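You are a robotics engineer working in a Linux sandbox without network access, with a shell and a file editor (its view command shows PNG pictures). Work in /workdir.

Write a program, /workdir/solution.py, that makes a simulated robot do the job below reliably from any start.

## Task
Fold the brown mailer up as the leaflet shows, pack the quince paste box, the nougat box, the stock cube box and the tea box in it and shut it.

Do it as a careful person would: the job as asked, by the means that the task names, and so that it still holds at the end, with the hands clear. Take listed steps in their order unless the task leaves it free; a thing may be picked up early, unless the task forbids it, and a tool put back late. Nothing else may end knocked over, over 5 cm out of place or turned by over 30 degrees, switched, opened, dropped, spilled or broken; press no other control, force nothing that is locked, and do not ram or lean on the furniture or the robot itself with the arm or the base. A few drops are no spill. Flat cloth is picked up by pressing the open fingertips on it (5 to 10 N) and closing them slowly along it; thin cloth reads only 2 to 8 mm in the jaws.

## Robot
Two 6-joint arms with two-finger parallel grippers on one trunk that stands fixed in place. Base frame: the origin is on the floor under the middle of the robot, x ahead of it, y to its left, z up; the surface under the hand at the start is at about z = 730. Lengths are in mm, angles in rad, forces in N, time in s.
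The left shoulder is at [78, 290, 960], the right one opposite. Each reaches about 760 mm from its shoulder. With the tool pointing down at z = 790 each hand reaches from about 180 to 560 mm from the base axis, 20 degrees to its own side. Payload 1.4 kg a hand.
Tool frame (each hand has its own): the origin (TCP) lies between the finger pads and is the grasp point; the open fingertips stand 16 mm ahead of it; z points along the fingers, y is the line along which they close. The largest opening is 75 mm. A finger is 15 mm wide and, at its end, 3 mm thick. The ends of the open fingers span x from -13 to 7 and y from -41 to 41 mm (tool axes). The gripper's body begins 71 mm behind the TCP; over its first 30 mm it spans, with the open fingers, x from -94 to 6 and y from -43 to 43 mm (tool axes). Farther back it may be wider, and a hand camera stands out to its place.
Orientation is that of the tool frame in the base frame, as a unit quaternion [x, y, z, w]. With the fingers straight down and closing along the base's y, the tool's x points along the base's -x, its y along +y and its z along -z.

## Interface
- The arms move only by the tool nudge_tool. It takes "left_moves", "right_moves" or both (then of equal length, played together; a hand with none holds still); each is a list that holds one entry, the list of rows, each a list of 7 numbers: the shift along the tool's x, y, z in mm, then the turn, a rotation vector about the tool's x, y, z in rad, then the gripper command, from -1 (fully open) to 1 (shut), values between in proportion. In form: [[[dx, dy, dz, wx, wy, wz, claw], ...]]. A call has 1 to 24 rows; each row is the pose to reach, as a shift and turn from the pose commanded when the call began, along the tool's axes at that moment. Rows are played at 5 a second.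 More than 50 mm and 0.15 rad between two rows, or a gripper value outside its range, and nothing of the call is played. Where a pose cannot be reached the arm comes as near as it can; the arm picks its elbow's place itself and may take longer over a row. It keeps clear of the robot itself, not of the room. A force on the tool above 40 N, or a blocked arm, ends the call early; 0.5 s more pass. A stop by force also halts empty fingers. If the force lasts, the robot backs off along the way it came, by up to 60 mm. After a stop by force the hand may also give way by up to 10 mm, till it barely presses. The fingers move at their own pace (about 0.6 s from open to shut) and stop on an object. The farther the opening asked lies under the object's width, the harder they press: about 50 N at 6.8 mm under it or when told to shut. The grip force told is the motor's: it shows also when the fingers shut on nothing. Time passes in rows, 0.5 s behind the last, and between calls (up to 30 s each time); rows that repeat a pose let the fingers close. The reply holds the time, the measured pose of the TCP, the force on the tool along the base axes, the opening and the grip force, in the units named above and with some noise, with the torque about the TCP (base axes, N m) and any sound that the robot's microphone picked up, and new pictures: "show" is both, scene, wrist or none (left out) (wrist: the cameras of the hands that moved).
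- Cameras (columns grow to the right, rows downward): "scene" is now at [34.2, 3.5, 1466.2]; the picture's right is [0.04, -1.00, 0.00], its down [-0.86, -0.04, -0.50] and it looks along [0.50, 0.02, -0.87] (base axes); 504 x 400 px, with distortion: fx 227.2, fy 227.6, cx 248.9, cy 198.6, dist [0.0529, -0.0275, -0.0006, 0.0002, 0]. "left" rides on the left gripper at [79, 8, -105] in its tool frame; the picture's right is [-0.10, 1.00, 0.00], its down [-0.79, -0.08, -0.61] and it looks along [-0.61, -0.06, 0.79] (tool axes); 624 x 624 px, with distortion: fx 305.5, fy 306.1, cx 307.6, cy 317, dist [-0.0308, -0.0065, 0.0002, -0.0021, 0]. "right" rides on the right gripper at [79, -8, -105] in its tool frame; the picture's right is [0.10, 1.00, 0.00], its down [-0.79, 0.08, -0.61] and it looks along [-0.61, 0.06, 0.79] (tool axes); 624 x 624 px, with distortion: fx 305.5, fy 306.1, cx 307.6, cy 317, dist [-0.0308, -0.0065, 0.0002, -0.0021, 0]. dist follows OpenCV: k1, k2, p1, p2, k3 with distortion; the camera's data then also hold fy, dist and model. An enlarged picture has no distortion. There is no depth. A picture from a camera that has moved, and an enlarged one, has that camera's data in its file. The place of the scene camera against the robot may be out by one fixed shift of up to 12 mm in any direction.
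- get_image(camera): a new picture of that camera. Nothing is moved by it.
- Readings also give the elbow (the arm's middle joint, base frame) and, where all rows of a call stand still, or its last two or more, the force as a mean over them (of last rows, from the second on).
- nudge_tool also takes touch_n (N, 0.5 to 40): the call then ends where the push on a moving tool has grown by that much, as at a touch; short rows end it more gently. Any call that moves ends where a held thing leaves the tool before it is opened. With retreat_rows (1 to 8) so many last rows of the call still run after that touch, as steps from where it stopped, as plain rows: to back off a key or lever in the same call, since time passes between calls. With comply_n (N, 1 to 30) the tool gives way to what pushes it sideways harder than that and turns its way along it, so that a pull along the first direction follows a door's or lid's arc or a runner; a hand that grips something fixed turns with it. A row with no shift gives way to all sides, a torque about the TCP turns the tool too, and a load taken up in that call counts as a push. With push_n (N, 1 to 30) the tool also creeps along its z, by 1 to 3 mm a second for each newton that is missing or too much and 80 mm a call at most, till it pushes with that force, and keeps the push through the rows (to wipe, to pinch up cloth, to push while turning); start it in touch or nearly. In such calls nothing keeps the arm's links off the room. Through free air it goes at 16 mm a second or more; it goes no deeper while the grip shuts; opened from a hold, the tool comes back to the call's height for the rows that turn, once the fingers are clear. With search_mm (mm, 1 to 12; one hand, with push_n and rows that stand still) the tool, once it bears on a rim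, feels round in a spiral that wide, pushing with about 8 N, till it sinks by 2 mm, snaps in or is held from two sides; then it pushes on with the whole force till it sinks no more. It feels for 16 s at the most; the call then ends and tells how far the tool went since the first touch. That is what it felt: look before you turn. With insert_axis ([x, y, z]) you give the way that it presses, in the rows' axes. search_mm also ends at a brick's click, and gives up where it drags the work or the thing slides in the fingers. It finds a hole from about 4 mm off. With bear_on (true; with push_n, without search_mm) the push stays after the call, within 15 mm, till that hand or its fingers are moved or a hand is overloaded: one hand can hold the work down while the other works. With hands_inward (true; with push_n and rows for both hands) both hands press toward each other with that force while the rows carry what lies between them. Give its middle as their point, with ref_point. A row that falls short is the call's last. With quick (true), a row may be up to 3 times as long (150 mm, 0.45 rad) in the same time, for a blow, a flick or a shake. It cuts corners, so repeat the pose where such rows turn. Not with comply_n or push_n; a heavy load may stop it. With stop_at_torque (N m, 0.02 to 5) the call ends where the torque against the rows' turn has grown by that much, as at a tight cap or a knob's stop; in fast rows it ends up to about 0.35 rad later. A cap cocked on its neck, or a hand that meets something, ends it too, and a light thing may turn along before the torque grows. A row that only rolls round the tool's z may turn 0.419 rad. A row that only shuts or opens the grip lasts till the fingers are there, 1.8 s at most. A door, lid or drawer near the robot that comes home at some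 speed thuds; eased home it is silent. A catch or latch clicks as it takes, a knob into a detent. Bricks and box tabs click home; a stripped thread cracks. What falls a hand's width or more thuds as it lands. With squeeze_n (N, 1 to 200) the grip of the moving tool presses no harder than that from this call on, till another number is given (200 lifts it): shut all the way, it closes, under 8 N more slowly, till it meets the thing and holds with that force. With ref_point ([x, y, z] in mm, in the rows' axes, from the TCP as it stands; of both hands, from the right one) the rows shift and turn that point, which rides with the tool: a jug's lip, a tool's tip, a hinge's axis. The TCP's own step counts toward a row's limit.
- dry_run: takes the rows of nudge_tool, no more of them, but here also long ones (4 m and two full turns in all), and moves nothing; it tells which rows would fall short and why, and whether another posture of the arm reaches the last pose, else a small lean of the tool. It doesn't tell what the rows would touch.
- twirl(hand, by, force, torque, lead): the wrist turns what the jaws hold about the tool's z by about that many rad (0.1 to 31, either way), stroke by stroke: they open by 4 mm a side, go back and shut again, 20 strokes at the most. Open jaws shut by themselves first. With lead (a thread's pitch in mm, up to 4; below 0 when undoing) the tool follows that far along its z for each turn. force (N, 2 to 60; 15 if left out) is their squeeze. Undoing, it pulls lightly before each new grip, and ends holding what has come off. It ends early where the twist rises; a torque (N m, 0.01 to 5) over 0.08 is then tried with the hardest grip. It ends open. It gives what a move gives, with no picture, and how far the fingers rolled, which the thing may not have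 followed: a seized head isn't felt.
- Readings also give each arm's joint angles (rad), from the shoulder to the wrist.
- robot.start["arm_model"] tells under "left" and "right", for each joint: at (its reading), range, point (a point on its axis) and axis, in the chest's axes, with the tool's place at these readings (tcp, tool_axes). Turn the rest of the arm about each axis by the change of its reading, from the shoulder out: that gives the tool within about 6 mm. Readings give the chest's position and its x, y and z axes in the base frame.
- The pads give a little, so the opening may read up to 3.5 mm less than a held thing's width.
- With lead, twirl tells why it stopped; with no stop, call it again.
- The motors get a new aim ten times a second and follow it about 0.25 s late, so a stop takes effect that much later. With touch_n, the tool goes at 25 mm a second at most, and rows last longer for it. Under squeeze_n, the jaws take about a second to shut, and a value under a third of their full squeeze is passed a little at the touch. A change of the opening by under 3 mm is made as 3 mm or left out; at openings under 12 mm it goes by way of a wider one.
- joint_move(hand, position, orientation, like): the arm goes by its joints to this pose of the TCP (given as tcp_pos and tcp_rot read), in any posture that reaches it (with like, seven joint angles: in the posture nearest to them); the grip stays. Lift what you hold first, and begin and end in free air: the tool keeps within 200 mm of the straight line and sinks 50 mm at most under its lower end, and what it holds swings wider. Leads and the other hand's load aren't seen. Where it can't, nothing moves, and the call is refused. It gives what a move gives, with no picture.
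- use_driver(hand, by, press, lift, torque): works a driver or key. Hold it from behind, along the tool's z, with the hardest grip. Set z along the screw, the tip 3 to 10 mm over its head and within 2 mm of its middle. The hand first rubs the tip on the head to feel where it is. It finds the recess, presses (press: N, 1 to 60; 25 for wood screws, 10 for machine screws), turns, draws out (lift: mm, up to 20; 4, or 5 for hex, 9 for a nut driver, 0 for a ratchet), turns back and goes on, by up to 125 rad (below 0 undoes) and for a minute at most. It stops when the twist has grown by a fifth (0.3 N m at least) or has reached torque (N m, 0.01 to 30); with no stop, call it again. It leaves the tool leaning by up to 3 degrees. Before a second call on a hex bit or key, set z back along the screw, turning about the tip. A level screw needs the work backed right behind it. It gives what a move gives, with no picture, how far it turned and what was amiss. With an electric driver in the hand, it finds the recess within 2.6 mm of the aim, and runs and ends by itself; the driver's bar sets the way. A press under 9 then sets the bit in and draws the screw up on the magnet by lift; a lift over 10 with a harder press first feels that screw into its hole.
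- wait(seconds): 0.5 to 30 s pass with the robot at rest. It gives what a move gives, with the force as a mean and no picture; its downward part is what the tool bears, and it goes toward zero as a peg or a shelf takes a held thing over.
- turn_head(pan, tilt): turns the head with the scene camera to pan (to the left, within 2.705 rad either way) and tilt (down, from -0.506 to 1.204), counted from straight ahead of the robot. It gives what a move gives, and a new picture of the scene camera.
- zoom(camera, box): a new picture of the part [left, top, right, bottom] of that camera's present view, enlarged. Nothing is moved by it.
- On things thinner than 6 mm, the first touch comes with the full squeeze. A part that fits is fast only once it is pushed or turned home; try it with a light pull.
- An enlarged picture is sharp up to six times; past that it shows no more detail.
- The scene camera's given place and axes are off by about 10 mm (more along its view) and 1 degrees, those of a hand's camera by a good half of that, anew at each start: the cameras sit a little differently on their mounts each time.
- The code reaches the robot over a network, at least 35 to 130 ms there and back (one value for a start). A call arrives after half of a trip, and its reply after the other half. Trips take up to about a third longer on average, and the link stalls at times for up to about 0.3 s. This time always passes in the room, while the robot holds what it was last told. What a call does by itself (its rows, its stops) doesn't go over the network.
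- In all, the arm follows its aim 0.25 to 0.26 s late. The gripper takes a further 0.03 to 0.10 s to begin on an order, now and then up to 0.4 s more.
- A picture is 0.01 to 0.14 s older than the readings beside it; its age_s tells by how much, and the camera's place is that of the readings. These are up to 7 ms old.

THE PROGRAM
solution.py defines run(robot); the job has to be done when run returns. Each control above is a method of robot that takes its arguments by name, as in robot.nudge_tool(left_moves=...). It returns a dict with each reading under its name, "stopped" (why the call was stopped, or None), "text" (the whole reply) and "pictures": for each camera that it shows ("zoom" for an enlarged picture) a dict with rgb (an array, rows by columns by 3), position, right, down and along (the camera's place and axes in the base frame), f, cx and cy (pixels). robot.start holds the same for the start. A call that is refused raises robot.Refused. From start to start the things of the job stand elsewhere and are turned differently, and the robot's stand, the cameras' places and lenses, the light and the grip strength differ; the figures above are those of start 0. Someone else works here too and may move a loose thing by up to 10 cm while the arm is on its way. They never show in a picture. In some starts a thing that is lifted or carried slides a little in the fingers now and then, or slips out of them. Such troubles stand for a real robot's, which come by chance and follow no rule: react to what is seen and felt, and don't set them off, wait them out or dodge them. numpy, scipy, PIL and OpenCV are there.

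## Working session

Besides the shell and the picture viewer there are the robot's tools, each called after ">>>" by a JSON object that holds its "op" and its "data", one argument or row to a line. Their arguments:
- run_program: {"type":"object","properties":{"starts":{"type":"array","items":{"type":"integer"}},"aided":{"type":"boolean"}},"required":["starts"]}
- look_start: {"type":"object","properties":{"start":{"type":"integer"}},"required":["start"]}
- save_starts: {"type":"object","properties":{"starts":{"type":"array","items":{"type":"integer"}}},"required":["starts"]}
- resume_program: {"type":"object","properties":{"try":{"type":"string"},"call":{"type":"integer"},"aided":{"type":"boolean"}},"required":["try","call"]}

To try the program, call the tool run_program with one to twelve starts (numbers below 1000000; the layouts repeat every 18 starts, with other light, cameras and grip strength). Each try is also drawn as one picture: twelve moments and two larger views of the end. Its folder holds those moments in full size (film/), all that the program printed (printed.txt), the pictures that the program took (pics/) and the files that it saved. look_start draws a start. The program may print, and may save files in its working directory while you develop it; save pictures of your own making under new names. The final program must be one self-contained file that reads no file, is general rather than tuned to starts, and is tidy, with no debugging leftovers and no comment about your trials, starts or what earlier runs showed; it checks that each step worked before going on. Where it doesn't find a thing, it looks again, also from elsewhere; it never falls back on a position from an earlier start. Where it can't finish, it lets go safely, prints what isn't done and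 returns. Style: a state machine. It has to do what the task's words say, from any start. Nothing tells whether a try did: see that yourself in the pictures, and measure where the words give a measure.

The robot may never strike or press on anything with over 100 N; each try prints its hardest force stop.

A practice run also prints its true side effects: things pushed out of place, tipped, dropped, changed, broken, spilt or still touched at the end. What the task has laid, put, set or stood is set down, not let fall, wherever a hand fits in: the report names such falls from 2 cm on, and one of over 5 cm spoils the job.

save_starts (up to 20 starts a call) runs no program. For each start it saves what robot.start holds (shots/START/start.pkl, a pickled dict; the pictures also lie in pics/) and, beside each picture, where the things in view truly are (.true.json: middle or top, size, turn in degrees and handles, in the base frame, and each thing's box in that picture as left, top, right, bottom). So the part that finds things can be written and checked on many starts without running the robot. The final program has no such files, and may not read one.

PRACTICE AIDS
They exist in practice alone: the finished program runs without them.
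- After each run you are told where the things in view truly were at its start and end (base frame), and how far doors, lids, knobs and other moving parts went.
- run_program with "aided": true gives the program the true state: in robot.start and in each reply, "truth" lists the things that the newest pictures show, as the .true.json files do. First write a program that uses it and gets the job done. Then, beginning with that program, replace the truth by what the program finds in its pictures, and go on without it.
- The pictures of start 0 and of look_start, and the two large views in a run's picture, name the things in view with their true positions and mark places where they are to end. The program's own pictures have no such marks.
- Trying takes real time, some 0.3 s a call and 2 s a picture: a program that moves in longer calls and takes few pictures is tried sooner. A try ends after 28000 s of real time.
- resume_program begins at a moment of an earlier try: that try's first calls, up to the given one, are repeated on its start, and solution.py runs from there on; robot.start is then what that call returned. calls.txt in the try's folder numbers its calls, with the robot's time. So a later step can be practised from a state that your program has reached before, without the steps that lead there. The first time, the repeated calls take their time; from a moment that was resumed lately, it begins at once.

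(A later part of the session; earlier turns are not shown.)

```bash
cd /workdir/dev; cat h_poses.py i_bench.py
```

```text
# ---------------------------------------------------------------- tool poses on the mailer
# All are in the mailer's axes u, v, w and for work from its right side; angles are in degrees.

U = np.array([1.0, 0.0, 0.0])
TIP = (0, 0, 16)
SLACK = (0, 0, 0)


def touching(R, point, place):
    """The tool pose with orientation R that puts this point of the tool at the place."""
    return pose(R, np.array(place, float) - R @ np.array(point, float))


def tilted(azimuth, tilt, roll=0.0):
    """The tool pointing down, tilted toward the azimuth and then rolled about its own z."""
    return rot(np.array([sind(azimuth), -cosd(azimuth), 0]) * math.radians(tilt)) @ DOWN @ rot([0, 0, math.radians(roll)])


def facing(d, lean):
    """The tool pointing against the direction d, its tail and its camera leaning to the right."""
    return axes(-d * cosd(lean) - U * sind(lean), x=U)


def from_side(pitch, yaw):
    """The tool coming from the right, pitched down, its tail swung toward the front by yaw, its camera in front."""
    return axes(np.array([-cosd(pitch), 0, -sind(pitch)]), x=np.array([0, -1.0, 0])) @ rot([0, -math.radians(yaw), 0])


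def slope(angle):
    """The direction that rises toward the front by this angle."""
    return np.array([0, -cosd(angle), sind(angle)])


def swung(angle, r, off):
    """A point r along a flap that is folded by the angle and off behind it: how far out and how far in it lies."""
    return r * cosd(angle) + off * sind(angle), r * sind(angle) - off * cosd(angle)


def slot_key(v, lean, flip, du=0.0, w=-0.4):
    """One fingertip in a slot of the base."""
    R = axes(np.array([lean * sind(9), 0, -cosd(9)]), x=np.array([0, -flip, 0.0]))
    return touching(R, (0, -np.sign(R[2, 1]) * 8.4, 16), (91.7 + du, v, w))


def back_pin(w):
    """The shut fingertips over the flat back wall."""
    return touching(facing(slope(132), 0), TIP, (25, 73, w))


def front_edge(v, w):
    """One fingertip against the edge of the flat front wall."""
    R = facing(slope(80), 0)
    return touching(R, (0, -np.sign(R[2, 1]) * 25, 16), (35, v, w))


def front_grip(angle, u, r=24, tilt=0):
    """The front wall pinched r from its crease; the angles of the wall and the base count from the table."""
    return touching(facing(slope(angle), 27), TIP, np.array([u, 56.5, 0]) + 113 * slope(tilt) + r * slope(angle))


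def front_load(angle, force, moment=0, r=24):
    """The load at the pinch that brings this force and this folding moment to the front crease."""
    return np.r_[force, np.cross(-r * slope(angle), force) - moment * U]


def base_load(tilt, inward, lifting):
    """The force along the tilted base, toward the back crease, and across it."""
    return lifting * slope(tilt + 90) - inward * slope(tilt)


def prop_pose(angle, off=-6.5):
    """The shut fingertips on the inside of the back ear, to bend it backward."""
    out, inward = swung(angle, 44, off)
    R = from_side(37, np.interp(-angle, (60, 140), (0, -25)))
    return touching(R, (0, 0, 14), (95 + out, 60 - inward, np.interp(-angle, (10, 60), (7.5, 14))))


def ear_pose(end, wall, angle, off=6.5):
    """The shut fingertips on the outside of an ear of the back wall (end 1) or the front wall (end -1)."""
    out, inward = swung(angle, np.interp(angle, (-30, 20), (44, 38)), off)
    if end > 0:
        R = from_side(np.interp(angle, (-60, 0), (40, 44)), np.interp(angle, (0, 150), (2, 35)))
    else:
        R = from_side(np.interp(angle, (0, 90), (50, 70)), np.interp(angle, (0, 150), (10, 25)))
    return touching(R, (0, 0, 14), (95 + out, end * (56.5 + 24 * cosd(wall) - inward * sind(wall)), 24 * sind(wall) + inward * cosd(wall)))


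def ear_push(end, wall, angle):
    return np.array([-sind(angle), -end * cosd(angle) * sind(wall), cosd(angle) * cosd(wall)])


def inner_finger(R, opening):
    """The tip of that finger which is nearer to the middle of the mailer, or the upper one."""
    return 0, -np.sign(R[0, 1]) * (opening / 2 + 1.5), 15


def side_pose(outer, inner, opening=0):
    """One fingertip behind the inner wall; the angles of the outer and the inner wall count from flat."""
    out, up = swung(inner, 30, 3.5)
    u = 98.2 + 57.2 * cosd(outer) + 6.8 * cosd((outer + inner) / 2) + out
    w = 57.2 * sind(outer) + 6.8 * sind((outer + inner) / 2) + up
    R = from_side(np.clip(inner - 40, 35, 90), np.interp(inner, (0, 120), (10, 27)))
    return touching(R, inner_finger(R, opening), (u, -12, w))


def side_push(inner):
    return np.array([-sind(inner), 0, cosd(inner)])


def side_fork(opening, w):
    """The fingers astride the side wall, the outer one against it."""
    return touching(from_side(90, 27), TIP, (100.5 - opening / 2, -12, w))


def wing_pose(angle, opening, r=41, off=3.5, give=0.0):
    """The front fingertip behind a wing of the upright lid, the other one behind the lid."""
    R = rot([0, 0, -math.radians(3)]) @ axes(np.array([-cosd(25), 0, -sind(25)]), x=-UP)
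    out, inward = swung(angle, r, off)
    return touching(R, (0, -np.sign(R[1, 1]) * (opening / 2 + 1.5), 15), (87.1 + out, 56.5 - give - inward, 115))


def wing_push(angle):
    return np.array([-sind(angle), -cosd(angle), 0])


def on_lid(lid, back, off=HALF):
    """A point of the lid, so far back from the tuck's crease and off its middle plane; at angle 0 it is upright."""
    return np.array([0, 56.5, 57.3]) + (109.5 - back) * slope(90 - lid) + off * slope(180 - lid)


def on_tuck(lid, tuck, r, off=HALF):
    """A point of the tuck, r from its crease and off its middle plane."""
    return on_lid(lid, 0, 0) + r * slope(90 - lid - tuck) + off * slope(180 - lid - tuck)


def tuck_pinch(tuck, r=29):
    lid = -tuck / 22
    u = 5 + (r - 29) * math.tan(math.radians(27))
    return touching(facing(slope(90 - lid - tuck), 27), TIP, on_tuck(lid, tuck, r, 0) + u * U)


def tuck_load(tuck, moment, down, backward=0.0):
    return np.r_[0, backward, -down, np.cross(-29 * slope(90 - tuck), -down * UP) + moment * U]


def spanning(near, far):
    """The pose that puts the fingertips on these two points, and its opening."""
    y = unit(far - near)
    return touching(facing(np.array([0, -y[2], y[1]]), 33), (4, 0, 16), (near + far) / 2), np.linalg.norm(far - near)


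def springing(angle, peak):
    """The share of its full moment with which a crease pushes back at this angle, once it was folded to the peak."""
    return np.clip((angle - 0.57 * peak + 6) / (0.43 * peak + 6), 0, 1)


def corner_load(lid, tuck, near, far, on_near, on_far):
    """The load of two fingertips that press on the tuck and on the lid with these forces."""
    near_push, far_push = -on_near * slope(180 - lid - tuck), -on_far * slope(180 - lid)
    return np.r_[near_push + far_push, np.cross((near - far) / 2, near_push - far_push)]


def corner_press(lid, tuck, r, clear=0, off=0):
    """Pose, opening and load with one fingertip on the tuck and the other level with it, behind the lid or clear of it."""
    near, back = on_tuck(lid, tuck, r, HALF + off), min(66, -r * cosd(lid + tuck) / cosd(lid))
    far = on_lid(lid, back)
    far += (0, (far[2] - near[2]) * math.tan(math.radians(lid)) + clear, near[2] - far[2])
    on_near = 220 / r * springing(tuck, 86)
    on_far = 0 if clear else max(0, min(240, 17 * lid) - on_near * (r + 109.5 * cosd(tuck))) / (109.5 - back)
    load = corner_load(lid, tuck, near, far, on_near, on_far)
    if clear:
        far[1] = max(far[1], near[1] + 46)
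    return *spanning(near, far), load


def lid_pinch(lid, opening):
    """The lid and the tuck, folded flat on it, between the fingertips."""
    return spanning(on_lid(lid, 33, HALF - opening), on_lid(lid, 33))[0]


def corner_cradle(lid, tuck, back=40):
    """Pose, opening and load with one fingertip on the tuck and one on the lid, both folded farther before."""
    near, far = on_tuck(lid, tuck, 34), on_lid(lid, back)
    on_near = 220 / 34 * springing(tuck, 168)
    on_far = max(0, 236 * springing(lid, 62) - on_near * (34 + 109.5 * cosd(tuck))) / (109.5 - back)
    return *spanning(near, far), corner_load(lid, tuck, near, far, on_near, on_far)


def lid_press(lid, pitch):
    """One fingertip on the lid, the other one swung round it by pitch."""
    far = on_lid(lid, 40)
    return spanning(far - 55 * slope(90 + pitch), far)[0]


def box_grasp(name, tilt, depth=14):
    """In the box's axes: the fingers across the box, the tail and the camera leaning toward -x by tilt."""
    R = rot([0, -math.radians(tilt), 0]) @ DOWN
    return touching(R, TIP, (4 * sind(tilt), 0, BOXES[name][2] / 2 - depth + 6 * abs(sind(tilt))))


# ---------------------------------------------------------------- knowing where things are, and free ways between them

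TABLE_TOP = [(x, y, TABLE) for x in (150, 800) for y in (-650, 650)]
Hold = namedtuple("Hold", "hand side u r")          # a pinch on the front wall


def park_pose(hand):
    return pose(DOWN, (290, 470 * SIDE[hand], 960))


class Bench:
    """The things on the table as last seen, and moves of the hands among them."""

    def __init__(self, robot):
        self.rig, self.table = Rig(robot), None
        self.base, self.angles = None, {}           # the mailer's pose and the angles of its panels
        self.boxes, self.packed = {}, {}            # poses of the boxes on the table, and of those in the mailer in its axes
        self.hold = None

    def frame(self, hand, side=None):
        """The mailer's axes for a hand that works from its own side, or from this one."""
        return Frame(self.base, side or -SIDE[hand])

    def track(self, hand, side=None):
        return self.rig.track(hand, self.frame(hand, side))

    def locate(self, *loose):
        """Finds the mailer and the angles of the loose panels anew; gives how far it is from where it was thought."""
        view = self.rig.look(corners(self.base, self.angles), 15)
        found = fit_mailer(view, self.base, self.angles, loose)
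        if found[2] < 0.72:
            view = self.rig.look(corners(self.base, self.angles), 110)
            rough = spot_mailer(view, self.base, self.angles) if self.angles else spot_blank(self.rig.look(TABLE_TOP))[0]
            view = self.rig.look(corners(rough, self.angles), 15)
            found = max(found, fit_mailer(view, rough, self.angles, loose), key=lambda fit: fit[2])
        if found[2] < 0.45:
            raise Trouble("the mailer is not seen as it should be")
        before = corners(self.base, self.angles)
        distance = np.linalg.norm(corners(found[0], self.angles) - before, axis=1).mean()
        self.base, self.angles = found[:2]
        if self.hold:
            frame = self.frame(self.hold.hand, self.hold.side)
            self.hold = self.hold._replace(u=carry(inv(frame.origin) @ self.rig.where(self.hold.hand), TIP)[0])
        return distance

    def undisturbed(self):
        """Whether the mailer still stands where it was seen; if not, it is found anew."""
        before = self.base, self.angles, self.hold
        if self.locate() > 6:
            return False
        self.base, self.angles, self.hold = before
        return True

    def still_shows(self, panel, *angles):
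        """Whether the panel shows at one of these angles instead of the one it should have."""
        view = self.rig.look(corners(self.base, {**self.angles, panel: angles[0]}), 25)
        return max(card_shown(view, self.base, self.angles, panel, angle) for angle in angles) > 0.6

    def find_box(self, name):
        """Finds a box on the table: from the head, and failing that with the hand cameras from either side."""
        near = spot_box(self.rig.look(TABLE_TOP), name)
        box = None if near is None else fit_box(self.rig.look(near, 75), name, near)
        for hand, y in (("left", 200), ("right", -200), ("left", 430), ("right", -430)):
            if box is None:
                self.rig.play(self.reach(hand, pose(tilted(0, 30), (330, y, 980)), 75).hold(2), show="wrist")
                view = self.rig.hand_view(hand)
                near = spot_box(view, name)
                box = None if near is None else fit_box(view, name, near)
                self.park(hand)
        if box is None:
            raise Trouble(f"the {name} is not found")
        self.boxes[name] = box

    def room(self, arm, q, opening):
        """The clearance of an arm at these joints from all that is known to stand about."""
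        balls, other = arm.balls(q, opening), self.rig.arms[OTHER[arm.hand]]
        boxes = {**self.boxes, **{name: self.base @ box for name, box in self.packed.items()}}
        return min(body_room(balls), (balls[:, 2] - balls[:, 3]).min() - TABLE,
                   room_between(balls, other.balls(other.q, other.opening)) - 10,
                   self.table.before_leaflet(balls, balls[:, 3]),
                   room_to_panels(balls, panel_poses(self.base, self.angles)),
                   *[room_between(balls, box_balls(name, box)) + 10 for name, box in boxes.items()])

    def reachable(self, hand, *poses, opening=0):
        """Whether the hand reaches all these poses, clear of the robot and the leaflet."""
        arm = self.rig.arms[hand]
        for T in poses:
            q, miss = arm.solve(T)
            balls = arm.balls(q, opening)
            if miss > 1 or body_room(balls) < 22 or self.table.before_leaflet(balls, balls[:, 3]) < 5:
                return False
        return True

    def reach(self, hand, goal, opening, frame=Frame()):
        """A track through free air to the pose."""
        arm, goal = self.rig.arms[hand], frame.pose(goal)
        end, miss = arm.solve(goal)
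        if miss > 3:
            raise Trouble(f"the {hand} hand cannot reach {goal[:3, 3].round()}")
        wide = max(opening, arm.opening)
        ends, known = [(q, self.room(arm, q, wide)) for q in (arm.q, end)], {}

        def lack(a, b):
            """By how much the way between two postures comes too close to something."""
            key = a.tobytes() + b.tobytes()
            if key not in known:
                known[key] = max(min(25, *[room - 3 + 25 * np.abs(q - at).max() for at, room in ends]) - self.room(arm, q, wide)
                                 for q in np.linspace(a, b, 2 + int(np.abs(b - a).max() / 0.08))[1:])
            return known[key]

        def ways_off(q):
            T = arm.tool(q)
            steps = [UP * h + np.array([0, arm.side * y, 0]) - T[:3, 2] * back for h, y, back in
                     ((0, 0, 70), (90, 0, 0), (40, 90, 30), (170, 40, 0), (60, 190, 0))]
            return [[]] + [[arm.solve(shifted(T, d), q)[0]] for d in steps]

        aside = [[]] + [[arm.solve(pose(tilted(0, 25), (x, arm.side * y, z)))[0]] for x, y, z in ((300, 330, 930), (330, 180, 1020))]
        leaving, coming = ways_off(arm.q), ways_off(end)
        paths = [[arm.q, *a, *m, *b, end] for a in leaving for m in aside for b in coming]
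        best = (np.inf, None)
        for path in sorted(paths, key=lambda p: (np.abs(np.diff(p, axis=0)) * (2, 2, 2, 1, 1, 0.5)).max(1).sum() + 0.05 * len(p)):
            if all(lack(a, b) < best[0] for a, b in zip(path, path[1:])):
                best = max(lack(a, b) for a, b in zip(path, path[1:])), path
                if best[0] <= 0:
                    break
        if best[0] > 15:
            raise Trouble(f"the {hand} hand finds no free way to {goal[:3, 3].round()}")
        track = self.rig.track(hand, frame)
        for q in best[1][1:]:
            track.swing(q, opening)
        return track

    def approach(self, hand, goal, opening, side=None):
        """Brings the hand to a pose in the mailer's axes, and again if the mailer was moved meanwhile."""
        for _ in range(3):
            self.rig.play(self.reach(hand, goal, opening, self.frame(hand, side)))
            if self.hold or self.undisturbed():
                return self.track(hand, side)
        raise Trouble("the mailer does not stay where it is")

    def park(self, *hands):
        for hand in hands:
            self.rig.play(self.reach(hand, park_pose(hand), 75))

    def check_pinch(self, hand, what):
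        if not 1.0 < self.rig.width(hand) < 4.5:
            raise Trouble(f"the {hand} hand has missed the {what}")

    def holding(self, angle, down=0, moment=0, lift=0):
        """A track on which the holding hand keeps the front wall at this angle and presses the base down, or lifts it."""
        hand, side, u, r = self.hold
        track = self.rig.track(hand, Frame(shifted(self.base, UP * lift), side))
        return track.line(front_grip(angle, u, r), force=front_load(angle, -down * UP, moment, r), step=8)

    def take_hold(self, hand):
        """Pinches the front wall on the hand's own side, above the boxes if there are any."""
        tilt, r = self.angles.get("base", 0), 41 if self.packed else 24
        angle = self.angles["front"] + tilt
        track = self.approach(hand, front_grip(angle, 45, 85, tilt), 30 if self.packed else 40)
        self.rig.play(track.line(front_grip(angle, 45, r, tilt), step=12).hold(1).hold(4, 0))
        self.check_pinch(hand, "front wall")
        self.hold = Hold(hand, -SIDE[hand], 45, r)
        self.rig.play(self.holding(89, 4, 100))
        self.angles.update(base=0, front=89)

    def let_go(self, angle):
        """Lets the front wall go at its resting angle and parks the hand."""
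        hand, _, u, _ = self.hold
        self.rig.play(self.holding(angle).hold(3, 30).line(front_grip(angle, u, 90)))
        self.hold, self.angles["front"] = None, angle
        self.park(hand)

    def bring(self, *goals):
        """Takes the mailer through these poses by its front wall."""
        hand, side, u, r = self.hold
        lift = UP * (3 if self.packed else 8)
        track = self.holding(89, lift=lift[2])
        for goal in goals:
            distance, angle = gap(self.base, goal)
            for share in np.linspace(0, 1, 2 + int(max(distance / 20, angle / 0.08)))[1:]:
                track.frame = Frame(shifted(blend(self.base, goal, share), lift), side)
                track.line(front_grip(89, u, r))
            self.base = goal
        track.frame = Frame(self.base, side)
        self.rig.play(track.hold(1).line(front_grip(89, u, r), step=4).hold(1))
        self.check_pinch(hand, "front wall")
        self.angles["front"] = 89

    def pick(self, name, hand, choose_grasp):
        """Lifts a box off the table, by the grasp in its axes that choose_grasp gives for its pose."""
        rig, width = self.rig, BOXES[name][1]
        for _ in range(3):
            box = self.boxes[name]
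            grasp = choose_grasp(box)
            rig.play(self.reach(hand, shifted(box @ grasp, UP * 45), min(75, width + 28)).hold(2), show="wrist")
            seen = fit_box(rig.hand_view(hand), name, np.r_[box[:2, 3], TABLE])
            if seen is None:
                self.park(hand)
                self.find_box(name)
                continue
            self.boxes[name] = seen = like(seen, box)
            if gap(seen, box)[0] < 12 and gap(seen, box)[1] < 0.15:
                break
        else:
            raise Trouble(f"the {name} is not where it was seen")
        rig.play(rig.track(hand).line(shifted(seen @ grasp, UP * 25), seen @ grasp, step=12).hold(1).hold(4, width - 7))
        if abs(rig.width(hand) - width + 1) > 3.5:
            raise Trouble(f"the {hand} hand has missed the {name}")
        del self.boxes[name]
        rig.arms[hand].cargo = box_balls(name, inv(grasp))
        rig.play(rig.track(hand).line(shifted(seen @ grasp, UP * 35), step=15), carrying=True)
        return grasp

    def grasp_seen(self, name, hand, grasp):
        """The grasp on the carried box as the hand's last picture shows it."""
        tool = self.rig.where(hand)
        box = tool @ inv(grasp)
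        seen = fit_box(self.rig.hand_view(hand), name, box[:3, 3] - UP * BOXES[name][2] / 2)
        if abs(self.rig.width(hand) - BOXES[name][1] + 1) > 3.5:
            raise Trouble(f"the {name} has slipped out of the fingers")
        if seen is None:
            return grasp
        return shifted(grasp, (inv(like(seen, box)) @ tool)[:3, 3] * (1, 0, 0) - grasp[:3, 3] * (1, 0, 0))

    def set_down(self, hand, tool):
        """Lowers the carried box till the tool has this pose."""
        self.rig.play(self.rig.track(hand).line(shifted(tool, UP * 12), step=12).hold(1).line(tool, step=4).hold(2), carrying=True)
        self.rig.arms[hand].cargo = np.zeros((0, 4))
```

```bash
cd /workdir/dev; cat j_job.py k_run.py
```

```text
# ---------------------------------------------------------------- the job

PLACES = {"quince paste box": (-33, 4, 0), "tea box": (33, 4, 0),           # u, v and the height of the underside
          "stock cube box": (0, -8, 19), "nougat box": (0, -21, 19)}
CALIBRATION_POSES = ((-120, 60, 900, 0, 0, 0), (-30, 170, 850, 0, 0, 85), (-70, 190, 810, -90, 50, 0), (-160, 40, 820, -20, 45, 70),
                     (-60, -60, 830, -90, 15, -60), (-140, 0, 820, 0, 35, -50), (-30, 60, 840, -150, 25, 10), (-90, 20, 800, 0, 0, 20))
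MIDDLE = pose(None, (*BLANK_MIDDLE, 0))


def turn_of(base):
    return math.degrees(wrap(yaw_of(base) + math.pi / 2))


class Job(Bench):
    """The states of the job; each does its step, checks it and gives the name of the next one."""

    def __init__(self, robot):
        super().__init__(robot)
        self.first = self.second = None             # the hands in the order in which they hold the front wall
        self.side = self.site = self.work_x = None  # the second hand's side, and where the mailer is worked on
        self.calibrated, self.locked = [], []

    # ---- getting ready

    def survey(self):
        rig = self.rig
        rig.play(*[rig.track(hand).swing(park_pose(hand), 75).hold(2) for hand in SIDE])
        for _ in range(2):
            base, match = spot_blank(rig.look(TABLE_TOP))
            eye, self.base, share = settle_eye(rig.look(corners(base, {}), 40), base)
            if match > 0.6 and share > 0.6:
                break
        else:
            raise Trouble("the flat mailer is not found")
        rig.eye = eye
        self.table = Table(rig.look(TABLE_TOP))
        self.work_x = max(425, self.table.near + 105)
        self.side = 1 if turn_of(self.base) < 0 else -1
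        self.first, self.second = ("left", "right")[::self.side]
        sites = [standing(x, 155 * self.side, -105 * self.side) for x in np.arange(self.work_x - 15, 365, -5)]
        self.site = next((site for site in sites if self.table.before_leaflet(corners(site, {})) > 30), sites[-1])
        return "calibrate"

    def calibrate(self):
        rig, hand = self.rig, next(hand for hand in SIDE if hand not in self.calibrated)
        side, views = SIDE[hand], []
        x, y = carry(self.base, MIDDLE[:3, 3])[:2]
        for dx, dy, z, azimuth, tilt, roll in CALIBRATION_POSES:
            goal = pose(tilted(side * azimuth, tilt, side * roll), (max(min(x, 440) + dx, 310), y + side * dy, z))
            if self.reachable(hand, goal, opening=75):
                rig.play(self.reach(hand, goal, 75).hold(2), show="wrist")
                views.append(rig.hand_view(hand))
                views[-1].poses = panel_poses(self.base, {})
        self.park(hand)
        if self.locate() > 3:
            return "calibrate"
        count, scatter = calibrate(rig.arms[hand], views)
        if count < 4 or scatter > 1.5:
            rig.arms[hand].set_errors(np.zeros(22))
            raise Trouble(f"the {hand} hand's pictures do not agree with the mailer")
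        self.calibrated.append(hand)
        return "calibrate" if len(self.calibrated) < 2 else "clear"

    def packing_grasp(self, name, hand, box):
        """The grasp by which a box that lies so can be taken up to be packed, or None."""
        grasps = [flat_pose(0, 0, turn, 0) @ box_grasp(name, 31, 13 if PLACES[name][2] else 15) for turn in (0, math.pi)]
        return next((G for G in grasps if self.reachable(hand, box @ G, shifted(box @ G, UP * 45), opening=75)), None)

    def out_of_the_way(self, name, box):
        """Whether a box that lies so is clear of all the folding and can be packed from there."""
        balls, hand = box_balls(name, box), "left" if box[1, 3] > 0 else "right"
        swept = np.linspace(*[carry(T, MIDDLE[:3, 3]) for T in (self.base, self.site)], 8)
        return (np.abs(balls[:, 1]).min() > 395 and room_between(balls, np.c_[swept, np.full(8, 240)]) > 10
                and all(room_between(balls, box_balls(other, T)) > 30 for other, T in self.boxes.items() if other != name)
                and self.table.within(balls) > 25 and self.packing_grasp(name, hand, box) is not None)

    def plan_clearing(self, name, hand, box):
        """A grasp on the box and a place aside to put it."""
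        others = [box_balls(other, T) for other, T in self.boxes.items() if other != name]
        places = [flat_pose(x, y * SIDE[hand], 0, box[2, 3]) for y in (435, 420, 465, 495) for x in range(320, 570, 15)]
        place = next((place for place in places if self.out_of_the_way(name, place)), None)
        for tilt in (0, 15, -15, 30, -30, 42, -42, 52) if place is not None else ():
            for turn in (0, math.pi):
                grasp = flat_pose(0, 0, turn, 0) @ box_grasp(name, tilt)
                if self.reachable(hand, box @ grasp, shifted(box @ grasp, UP * 45), opening=75):
                    balls = self.rig.arms[hand].balls(self.rig.arms[hand].solve(box @ grasp)[0], BOXES[name][1] + 20)
                    for end in (place @ flat_pose(0, 0, turn, 0), place @ flat_pose(0, 0, turn + math.pi, 0)):
                        if (all(room_between(balls, other) > -3 for other in others)
                                and self.reachable(hand, end @ grasp, shifted(end @ grasp, UP * 45), opening=75)):
                            return grasp, end
        return None

    def clear(self):
        rig = self.rig
        for name in BOXES:
            self.find_box(name)
        astray = {name: "left" if box[1, 3] > 0 else "right" for name, box in self.boxes.items() if not self.out_of_the_way(name, box)}
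        if not astray:
            return "place"
        name = next((name for name, hand in astray.items() if self.plan_clearing(name, hand, self.boxes[name])), None)
        if name is None:
            raise Trouble("no way is found to put the " + " or the ".join(astray) + " aside")
        hand, plan = astray[name], []

        def choose_grasp(box):
            plan[:] = self.plan_clearing(name, hand, box) or ()
            if not plan:
                raise Trouble(f"no grasp is found on the {name}")
            return plan[0]

        self.pick(name, hand, choose_grasp)
        grasp, place = plan
        rig.play(self.reach(hand, shifted(place @ grasp, UP * 35), rig.arms[hand].opening), carrying=True)
        self.set_down(hand, place @ grasp)
        rig.play(rig.track(hand).hold(3, min(75, BOXES[name][1] + 24)).line(shifted(place @ grasp, UP * 45)))
        self.boxes[name] = place
        self.park(hand)
        return "clear"

    def plan_sliding(self):
        """The hand, the side and the slot by which the blank can be slid farthest toward its site, and its poses on the way."""
        turn = wrap(yaw_of(self.site) - yaw_of(self.base))
        goal = self.site @ MIDDLE @ flat_pose(0, 0, np.clip(turn, -0.12, 0.12), 0)      # the fingertip has play in the slot
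        distance, angle = gap(self.base @ MIDDLE, goal)
        way = [blend(self.base @ MIDDLE, goal, share) @ inv(MIDDLE) for share in np.linspace(0, 1, 3 + int(max(distance, 120 * angle) / 24))]
        for i, base in list(enumerate(way))[1:]:
            while self.table.before_leaflet(corners(base, {})) < 22:
                way[i] = base = shifted(base, (-5, 0, 0))
        best = (0,)
        for hand, side, v, lean, flip in itertools.product(SIDE, (1, -1), (29.5, -29.5), (1, -1), (1, -1)):
            arm, keys = self.rig.arms[hand], [Frame(base, side).pose(slot_key(v, lean, flip)) for base in way]
            if self.reachable(hand, shifted(keys[0], UP * 50), keys[0], opening=14):
                q, steps = arm.solve(keys[0])[0], 0
                for key in keys[1:]:
                    raised = arm.solve(shifted(key, UP * 50), q)[1]
                    q, miss = arm.solve(key, q)
                    if max(miss, raised) > 1 or body_room(arm.balls(q, 14)) < 25:
                        break
                    steps += 1
                best = max(best, (steps, v, lean, hand, side, flip))
        if not best[0]:
            raise Trouble("no way is found to slide the flat mailer")
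        steps, v, lean, hand, side, flip = best
        return hand, side, (v, lean, flip), way[:steps + 1]

    def place(self):
        self.locate()
        distance, angle = gap(self.base, self.site)
        if distance < 18 and angle < 0.07:
            return "lift"
        hand, side, slot, way = self.plan_sliding()
        self.rig.play(self.reach(hand, slot_key(*slot, w=50), 14, self.frame(hand, side)))
        if not self.undisturbed():
            return "place"
        track = self.track(hand, side).line(slot_key(*slot, w=9), step=12).hold(2).line(slot_key(*slot), step=3).press(-3 * UP, 2)
        track.line(slot_key(*slot, du=-6), slot_key(*slot, du=6), slot_key(*slot), step=3).hold(2)
        keys, track.frame = [Frame(base, side).pose(slot_key(*slot)) for base in way], Frame()
        for A, B in zip(keys, keys[1:]):
            track.line(B, step=6, turn=0.05, force=1.5 * unit(B[:3, 3] - A[:3, 3] + 1e-6) - 3 * UP)
        self.rig.play(track.hold(2).press(SLACK, 2).line(shifted(keys[-1], UP * 50), step=15))
        self.base = way[-1]
        self.park(hand)
        return "place"

    # ---- back wall and front wall

    def lift(self):
        """One hand pins the back wall; the other pushes the front edge toward it till the base rises, and so creases it."""
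        rig, hand = self.rig, self.first
        track = self.approach(self.second, back_pin(70), 0, self.side)
        rig.play(track.line(back_pin(11), step=15).hold(1).line(back_pin(2.6), step=3).press((0, -5, -16)).hold(1))
        if self.angles.get("base", 0) > 12:
            return "walls"

        def arc(tilt, r=165):
            return front_edge(56.5 - r * cosd(tilt), r * sind(tilt))

        track = self.approach(hand, front_edge(-123, 50), 50, self.side)
        track.line(front_edge(-119, 6), step=12).line(front_edge(-119, 0), step=3).hold(1).line(front_edge(-104, 0), step=3).hold(1)
        track.line(front_edge(-109, 0), force=(0, 4, -1)).press((0, 10, -1), 2).hold(1)
        for tilt in np.arange(2.5, 71, 2.5):
            track.line(arc(tilt), force=base_load(tilt, 10, min(2, tilt / 7.5)))
        track.hold(2).line(arc(55), force=base_load(55, 5, 0), step=10).line(arc(40, 170), force=SLACK, step=10)
        rig.play(track.line(arc(40, 240)))
        self.angles["base"] = 20
        self.locate("base")
        if self.angles["base"] < 12:
            raise Trouble("the base has not risen")
        return "walls"

    def walls(self):
        """Rolls the base over the back wall to crease that, lays it down again and creases the front wall."""
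        rig, hand, pin, side = self.rig, self.first, self.second, self.side
        start = self.angles["base"] + 1
        track = self.reach(hand, front_grip(start + 2, 0, 75, start + 2), 36, self.frame(hand, side))
        rig.play(track.hold(1).line(front_grip(start, 0, 24, start), step=12).hold(1).hold(4, 0))
        self.check_pinch(hand, "front wall")

        def roll(tilts, load):
            track = self.track(hand, side)
            for tilt in tilts:
                track.line(front_grip(tilt, 0, 24, tilt), step=12, force=front_load(tilt, base_load(tilt, *load(tilt))))
            return track.hold(1)

        def creasing(tilt):
            return min(10, tilt / 9, 21 - tilt / 10), 2.7

        rig.play(roll(np.linspace(start + 4, 92, 8), creasing))
        self.angles["base"] = 92
        rig.play(self.track(pin, side).press(SLACK).line(back_pin(13), shifted(back_pin(33), (0, 140, 0))))
        self.park(pin)
        rig.play(roll((102, 115, 128, 138), creasing).press(front_load(138, (0, -4, -13))).hold(1))
        track = roll(range(130, 79, -10), lambda tilt: ((tilt - 80) / 7.5, (tilt - 80) / 30))
        for tilt in range(70, -1, -10):
            moment = min(300, (80 - tilt) * 13)
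            track.line(front_grip(80, 0, 24, tilt), step=12, force=front_load(80, -(2 + moment / 113 / max(cosd(tilt), 0.5)) * UP, moment))
        track.hold(1)
        for angle, moment in ((100, 300), (112, 300), (120, 300), (90, 130)):
            track.line(front_grip(angle, 0), force=front_load(angle, -6 * UP, moment)).hold(2)
        rig.play(track)
        self.check_pinch(hand, "front wall")
        self.hold, self.angles = Hold(hand, side, 0, 24), {"front": 90, "back": 65}
        self.locate("back", "lid")
        if self.angles["back"] < 52:
            raise Trouble("the back wall does not stay up")
        return "prop"

    def prop(self):
        """Bends a back ear backward as a leg, so that the mailer stands while the hands change over."""
        rig, hand, side = self.rig, self.second, self.side
        turned = [standing(self.base[0, 3], 130 * side, -60 * side), standing(self.work_x + 15, 110 * side, -35 * side)]
        self.bring(*turned)
        rig.play(self.holding(60, 10).hold(1))
        self.angles["front"] = 62
        self.locate("back", "lid")
        start = prop_pose(0, -20)
        track = self.approach(hand, shifted(start, (35, 0, 45)), 0).line(start, step=15)
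        for angle in np.linspace(0, -140, 11):
            track.line(prop_pose(angle), force=-min(1.8, -angle / 11) * wing_push(angle))
        track.hold(2)
        for angle in (-120, -100, -80, -60, -45):
            track.line(prop_pose(angle), force=-max(0, (-angle - 65) / 35) * wing_push(angle))
        rig.play(track.line(shifted(prop_pose(-45), (35, 0, 45))))
        self.angles.update({hand + " back ear": -70, "back": 69})
        self.park(hand)
        self.let_go(62)
        self.angles["base"] = 3
        self.locate("back", "lid")
        return "ears"

    # ---- ears and side walls

    def side_hand(self):
        """The hand whose side of the mailer is to be folded next."""
        return self.second if self.locked else self.first

    def fold_ear(self, hand, end):
        name, wall = (hand + " back ear", self.angles["back"]) if end > 0 else (hand + " front ear", 89)
        first, last = self.angles.get(name, 0), 155 if end > 0 else 150
        start = ear_pose(end, wall, first, 24)
        track = self.approach(hand, shifted(start, (55, 0, 55)), 0).line(start, step=15)
        for angle in np.linspace(first, last, int((last - first) / 15) + 1):
            track.line(ear_pose(end, wall, angle), force=min(1.8, (angle - first) / 11) * ear_push(end, wall, angle))
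        track.hold(2)
        for angle in (135, 115, 95, 75, 60):
            track.line(ear_pose(end, wall, angle), force=max(0, (angle - 85) / 40) * ear_push(end, wall, angle))
        self.rig.play(track.line(shifted(ear_pose(end, wall, 60), (55, 0, 55))))
        self.angles[name] = 80

    def ears(self):
        hand = self.side_hand()
        self.take_hold(OTHER[hand])
        self.bring(standing(self.work_x, 0, -8 * self.side * len(self.locked)))
        self.angles["back"] = 88 if self.locked else 80
        self.rig.play(self.holding(89, 11, 120).hold(1))
        self.locate("back", "lid")
        for end in (1, -1):
            self.fold_ear(hand, end)
        self.locate("back", "lid")
        return "raise_side"

    def raise_side(self):
        """The holding hand lifts the mailer so that a finger gets under the side wall, which then raises it."""
        rig, hand = self.rig, self.side_hand()
        angle, lift = (87, 22) if self.locked else (82, 36)
        under = shifted(side_pose(0, 0), UP * 12)
        track = self.reach(hand, shifted(under, (55, 0, 30)), 0, self.frame(hand)).line(shifted(under, (50, 0, 0)), step=15)
        rig.play(track, self.holding(angle + 3, lift=lift))
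        rig.play(self.track(hand).line(under, step=12).hold(1))
        rig.play(self.track(hand).line(side_pose(20, 26), step=8), self.holding(angle).press(front_load(angle, -13 * UP, 80)).hold(1))
        track = self.track(hand)
        for outer in range(25, 91, 5):
            track.line(side_pose(outer, outer + min(14, outer - 19)), force=1.9 * side_push(outer + 20))
        rig.play(track.hold(1))
        rig.play(self.holding(88 if self.locked else 86, 13, 200).hold(1))
        self.angles.update({hand + " outer": 89, hand + " top": 7, hand + " inner": 6, hand + " front ear": 90, hand + " back ear": 90})
        self.locate("back", "lid")
        return "roll_side"

    def roll_side(self):
        """Rolls the inner wall over the ears and squeezes the double wall till its two tabs click."""
        rig, hand = self.rig, self.side_hand()
        clicks, track = rig.clicks, self.track(hand)
        for inner, opening in ((120, 0), (135, 10), (150, 30), (165, 45), (180, 45)):
            track.line(side_pose(90, inner, opening), opening=opening, step=6, force=5 * side_push(inner))
        track.hold(2)
        for opening, w, down in ((42, 52, 8), (40, 44, 6), (36, 34, 4), (31, 24, 3), (22, 18, 2), (14, 15, 2), (10, 13, 2), (7, 13, 2)):
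            track.line(side_fork(opening, w), opening=opening, force=-down * UP, step=4).hold(2 if opening > 20 else 4)
        rig.play(track)
        if rig.clicks - clicks < 2:
            raise Trouble(f"the {hand} side wall has not clicked")
        rig.play(self.track(hand).press(SLACK).hold(3, 40).line(side_fork(40, 100)))
        self.angles.update({hand + " outer": 90, hand + " top": 81, hand + " inner": 98, "back": 88})
        self.locked.append(hand)
        self.park(hand)
        if len(self.locked) == 2:
            self.bring(self.packing_site("left"))
        self.let_go(87)
        self.locate("back", "lid")
        return "ears" if len(self.locked) < 2 else "pack"

    # ---- packing

    def packing_site(self, hand):
        """Where the mailer stands for this hand to lay a box lengthwise: turned so that the wrist passes the lid."""
        return standing(self.work_x, 0, 27 * SIDE[hand])

    def push_back(self, hand, tool):
        """With the front finger, pushes the box just laid in back against the back wall."""
        def finger(v, roll):
            R = rot(U * math.radians(roll)) @ (inv(self.base) @ tool)[:3, :3]
            return touching(R, (0, -np.sign(R[1, 1]) * 27.5, 16), (0, v, 31))

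        track = self.track(hand, 1).line(finger(-35, 13), step=5)
        for v in range(-30, 7, 6):
            track.line(finger(v, np.interp(v, (-35, 0), (13, 25))))
        self.rig.play(track.hold(2).line(finger(-2, 25), step=5).line(shifted(finger(-2, 25), (0, -20, 70)), step=12))

    def pack(self):
        rig, name = self.rig, next((name for name in PLACES if name not in self.packed), None)
        if name is None:
            return "wings"
        self.find_box(name)
        hand, (u, v, w) = "left" if self.boxes[name][1, 3] > 0 else "right", PLACES[name]
        self.locate("lid")
        distance, angle = gap(self.base, self.packing_site(hand))
        if (w and angle > 0.12) or distance > 30:
            self.take_hold(hand)
            self.bring(self.packing_site(hand))
            self.let_go(89)
            self.locate("lid")

        def choose_grasp(box):
            grasp = self.packing_grasp(name, hand, box)
            if grasp is None:
                raise Trouble(f"no grasp is found on the {name}")
            return grasp

        grasp = self.pick(name, hand, choose_grasp)
        tail = (-SIDE[hand] * U if w else slope(0))
        place = flat_pose(u, v, 0 if w else math.pi / 2, HALF + w + BOXES[name][2] / 2)
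        place = max((place @ flat_pose(0, 0, turn, 0) for turn in (0, math.pi)), key=lambda T: -(T @ grasp)[:3, 2] @ tail)
        for _ in range(3):
            rig.play(self.reach(hand, shifted(self.base @ place @ grasp, UP * (72 - w)), rig.arms[hand].opening).hold(2), show="wrist", carrying=True)
            grasp = self.grasp_seen(name, hand, grasp)
            if self.undisturbed():
                break
        tool = self.base @ place @ grasp
        rig.play(rig.track(hand).line(shifted(tool, UP * (72 - w)), step=8), carrying=True)
        self.set_down(hand, tool)
        rig.play(rig.track(hand).hold(3, BOXES[name][1] + 5))
        if name == "stock cube box":
            self.push_back(hand, tool)
            place = shifted(place, (0, 36, 0))
        else:
            rig.play(rig.track(hand).line(shifted(tool, UP * (75 - w)), step=12))
        self.packed[name] = place
        self.park(hand)
        self.locate("lid")
        if box_shown(rig.look(corners(self.base, self.angles)), name, self.base @ place) < 0.5:
            raise Trouble(f"the {name} does not lie in its place")
        return "pack"

    # ---- shutting

    def wings(self):
        rig, hand = self.rig, next((hand for hand in SIDE if not self.angles.get(hand + " wing")), None)
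        if hand is None:
            return "tuck"
        self.take_hold(OTHER[hand])
        site = standing(self.work_x - 12, 0, 0)
        if gap(self.base, site)[0] > 12 or gap(self.base, site)[1] > 0.06:
            self.bring(site)
        rig.play(self.holding(89, 10, 250).hold(1))
        self.locate("lid")
        start = wing_pose(0, 0, off=20)
        track = self.approach(hand, shifted(start, (55, 0, 25)), 0).line(start, step=15)
        for angle in (0, 12, 24, 36, 48, 60, 72, 84, 96, 108, 120, 130):
            opening, push = np.interp(angle, (12, 60, 100, 130), (0, 55, 52, 40)), min(3.3, angle / 6)
            track.line(wing_pose(angle, opening, give=2 * push * cosd(angle)), opening=opening, force=push * wing_push(angle), step=8)
        track.hold(1)
        for angle, opening, push in ((142, 30, 2), (152, 22, 1), (160, 15, 0)):
            track.line(wing_pose(angle, opening, 38, 1.5), opening=opening, force=push * wing_push(110), step=5).hold(1)
        track.hold(2).line(wing_pose(130, 45, 38), opening=45, step=8).line(wing_pose(90, 56), opening=56, step=10)
        rig.play(track.line(shifted(wing_pose(90, 56), (60, 0, 25))))
        self.angles[hand + " wing"] = 87
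        self.park(hand)
        self.let_go(89)
        self.locate("lid")
        if self.still_shows(hand + " wing", 0, 30, 55):
            self.angles[hand + " wing"] = 0
            raise Trouble(f"the {hand} wing is not folded")
        return "wings"

    def tuck(self):
        rig, hand = self.rig, "right"
        rig.play(self.approach(hand, tuck_pinch(0, 75), 40).line(tuck_pinch(0), step=12).hold(1).hold(4, 0))
        self.check_pinch(hand, "tuck flap")
        track = self.track(hand).press(tuck_load(0, 0, 4), 2)
        for tuck in range(8, 89, 8):
            track.line(tuck_pinch(tuck), force=tuck_load(tuck, min(220, tuck * 20), 4, min(2.2, tuck / 10)))
        track.hold(2)
        for tuck in (76, 65, 54, 44):
            track.line(tuck_pinch(tuck), force=tuck_load(tuck, (tuck - 44) * 5, (tuck - 44) / 11))
        rig.play(track.hold(3, 40).line(tuck_pinch(44, 75)))
        self.angles["tuck"] = 43
        return "crease"

    def crease(self):
        """Presses the tuck flat on the lid and, holding both, creases the lid."""
        rig, hand = self.rig, "right"
        start, opening, _ = corner_press(0, 43, 44, 8, 8)
        track = self.approach(hand, shifted(start, UP * 20), opening).line(start, step=10)
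        steps = [(1, 45, 44, 8), (6, 50, 44, 8), (11, 56, 44, 8), (14, 62, 44, 8), (16, 68, 44, 8), (17, 74, 43, 7), (17, 80, 42, 6),
                 (17, 86, 41, 4), (16, 92, 40), (15, 98, 39), (14, 104, 38), (13, 110, 37), (11, 118, 37)]
        for step in steps + [(8, tuck, 37) for tuck in (126, 134, 142, 150)]:
            T, opening, load = corner_press(*step)
            track.line(T, opening=opening, step=5, force=load)
        track.hold(2).line(lid_pinch(12, 14), opening=14, step=3, force=-3 * UP).hold(1)
        rig.play(track.line(lid_pinch(12, 7), opening=7, step=3).hold(2, 5))
        if not 5 < rig.width(hand) < 9:
            raise Trouble("the tuck is not folded on the lid")
        track = self.track(hand)
        for lid in (18, 26, 34, 42, 50, 57, 62):
            down = min(5, 236 / (76 * sind(lid)))
            track.line(lid_pinch(lid, 7), force=(0, 0, -down, 236 - down * 76 * sind(lid), 0, 0), step=8)
        track.hold(2)
        for lid in (54, 46, 38, 32):
            track.line(lid_pinch(lid, 7), force=(30 - lid) / 10 * UP, step=8)
        rig.play(track)
        self.angles.update(lid=32, tuck=172)
        return "shut"

    def shut(self):
        """Guides the tuck in behind the front wall and holds the lid down till it has settled."""
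        rig, hand = self.rig, "right"
        track = self.track(hand)
        steps = [(33, 150, 34), (33, 135, 36), (33, 120, 39)] + [(lid, 112) for lid in (33, 38, 43, 48, 53, 58, 61, 64, 67, 70)]
        for step in steps:
            T, opening, load = corner_cradle(*step)
            track.line(T, opening=opening, force=load, step=5)
        track.hold(1)
        for lid, pitch, down in ((72, 65, 4), (74, 80, 4), (78, 95, 5), (83, 100, 6), (90, 100, 8)):
            track.line(lid_press(lid, pitch), opening=55, step=4, force=-down * UP).hold(2)
        rig.play(track)
        rig.robot.wait(seconds=30)
        rig.play(self.track(hand).press(SLACK).line(shifted(lid_press(90, 100), UP * 15), step=4).line(shifted(lid_press(90, 100), UP * 110)))
        self.angles.update(lid=91, tuck=100)
        self.park(hand)
        return "done"


def run(robot):
    job, state = Job(robot), "survey"
    while state != "done":
        try:
            state = getattr(job, state)()
        except Trouble as trouble:
            print(f"Not done: {state}: {trouble}")
            return
```

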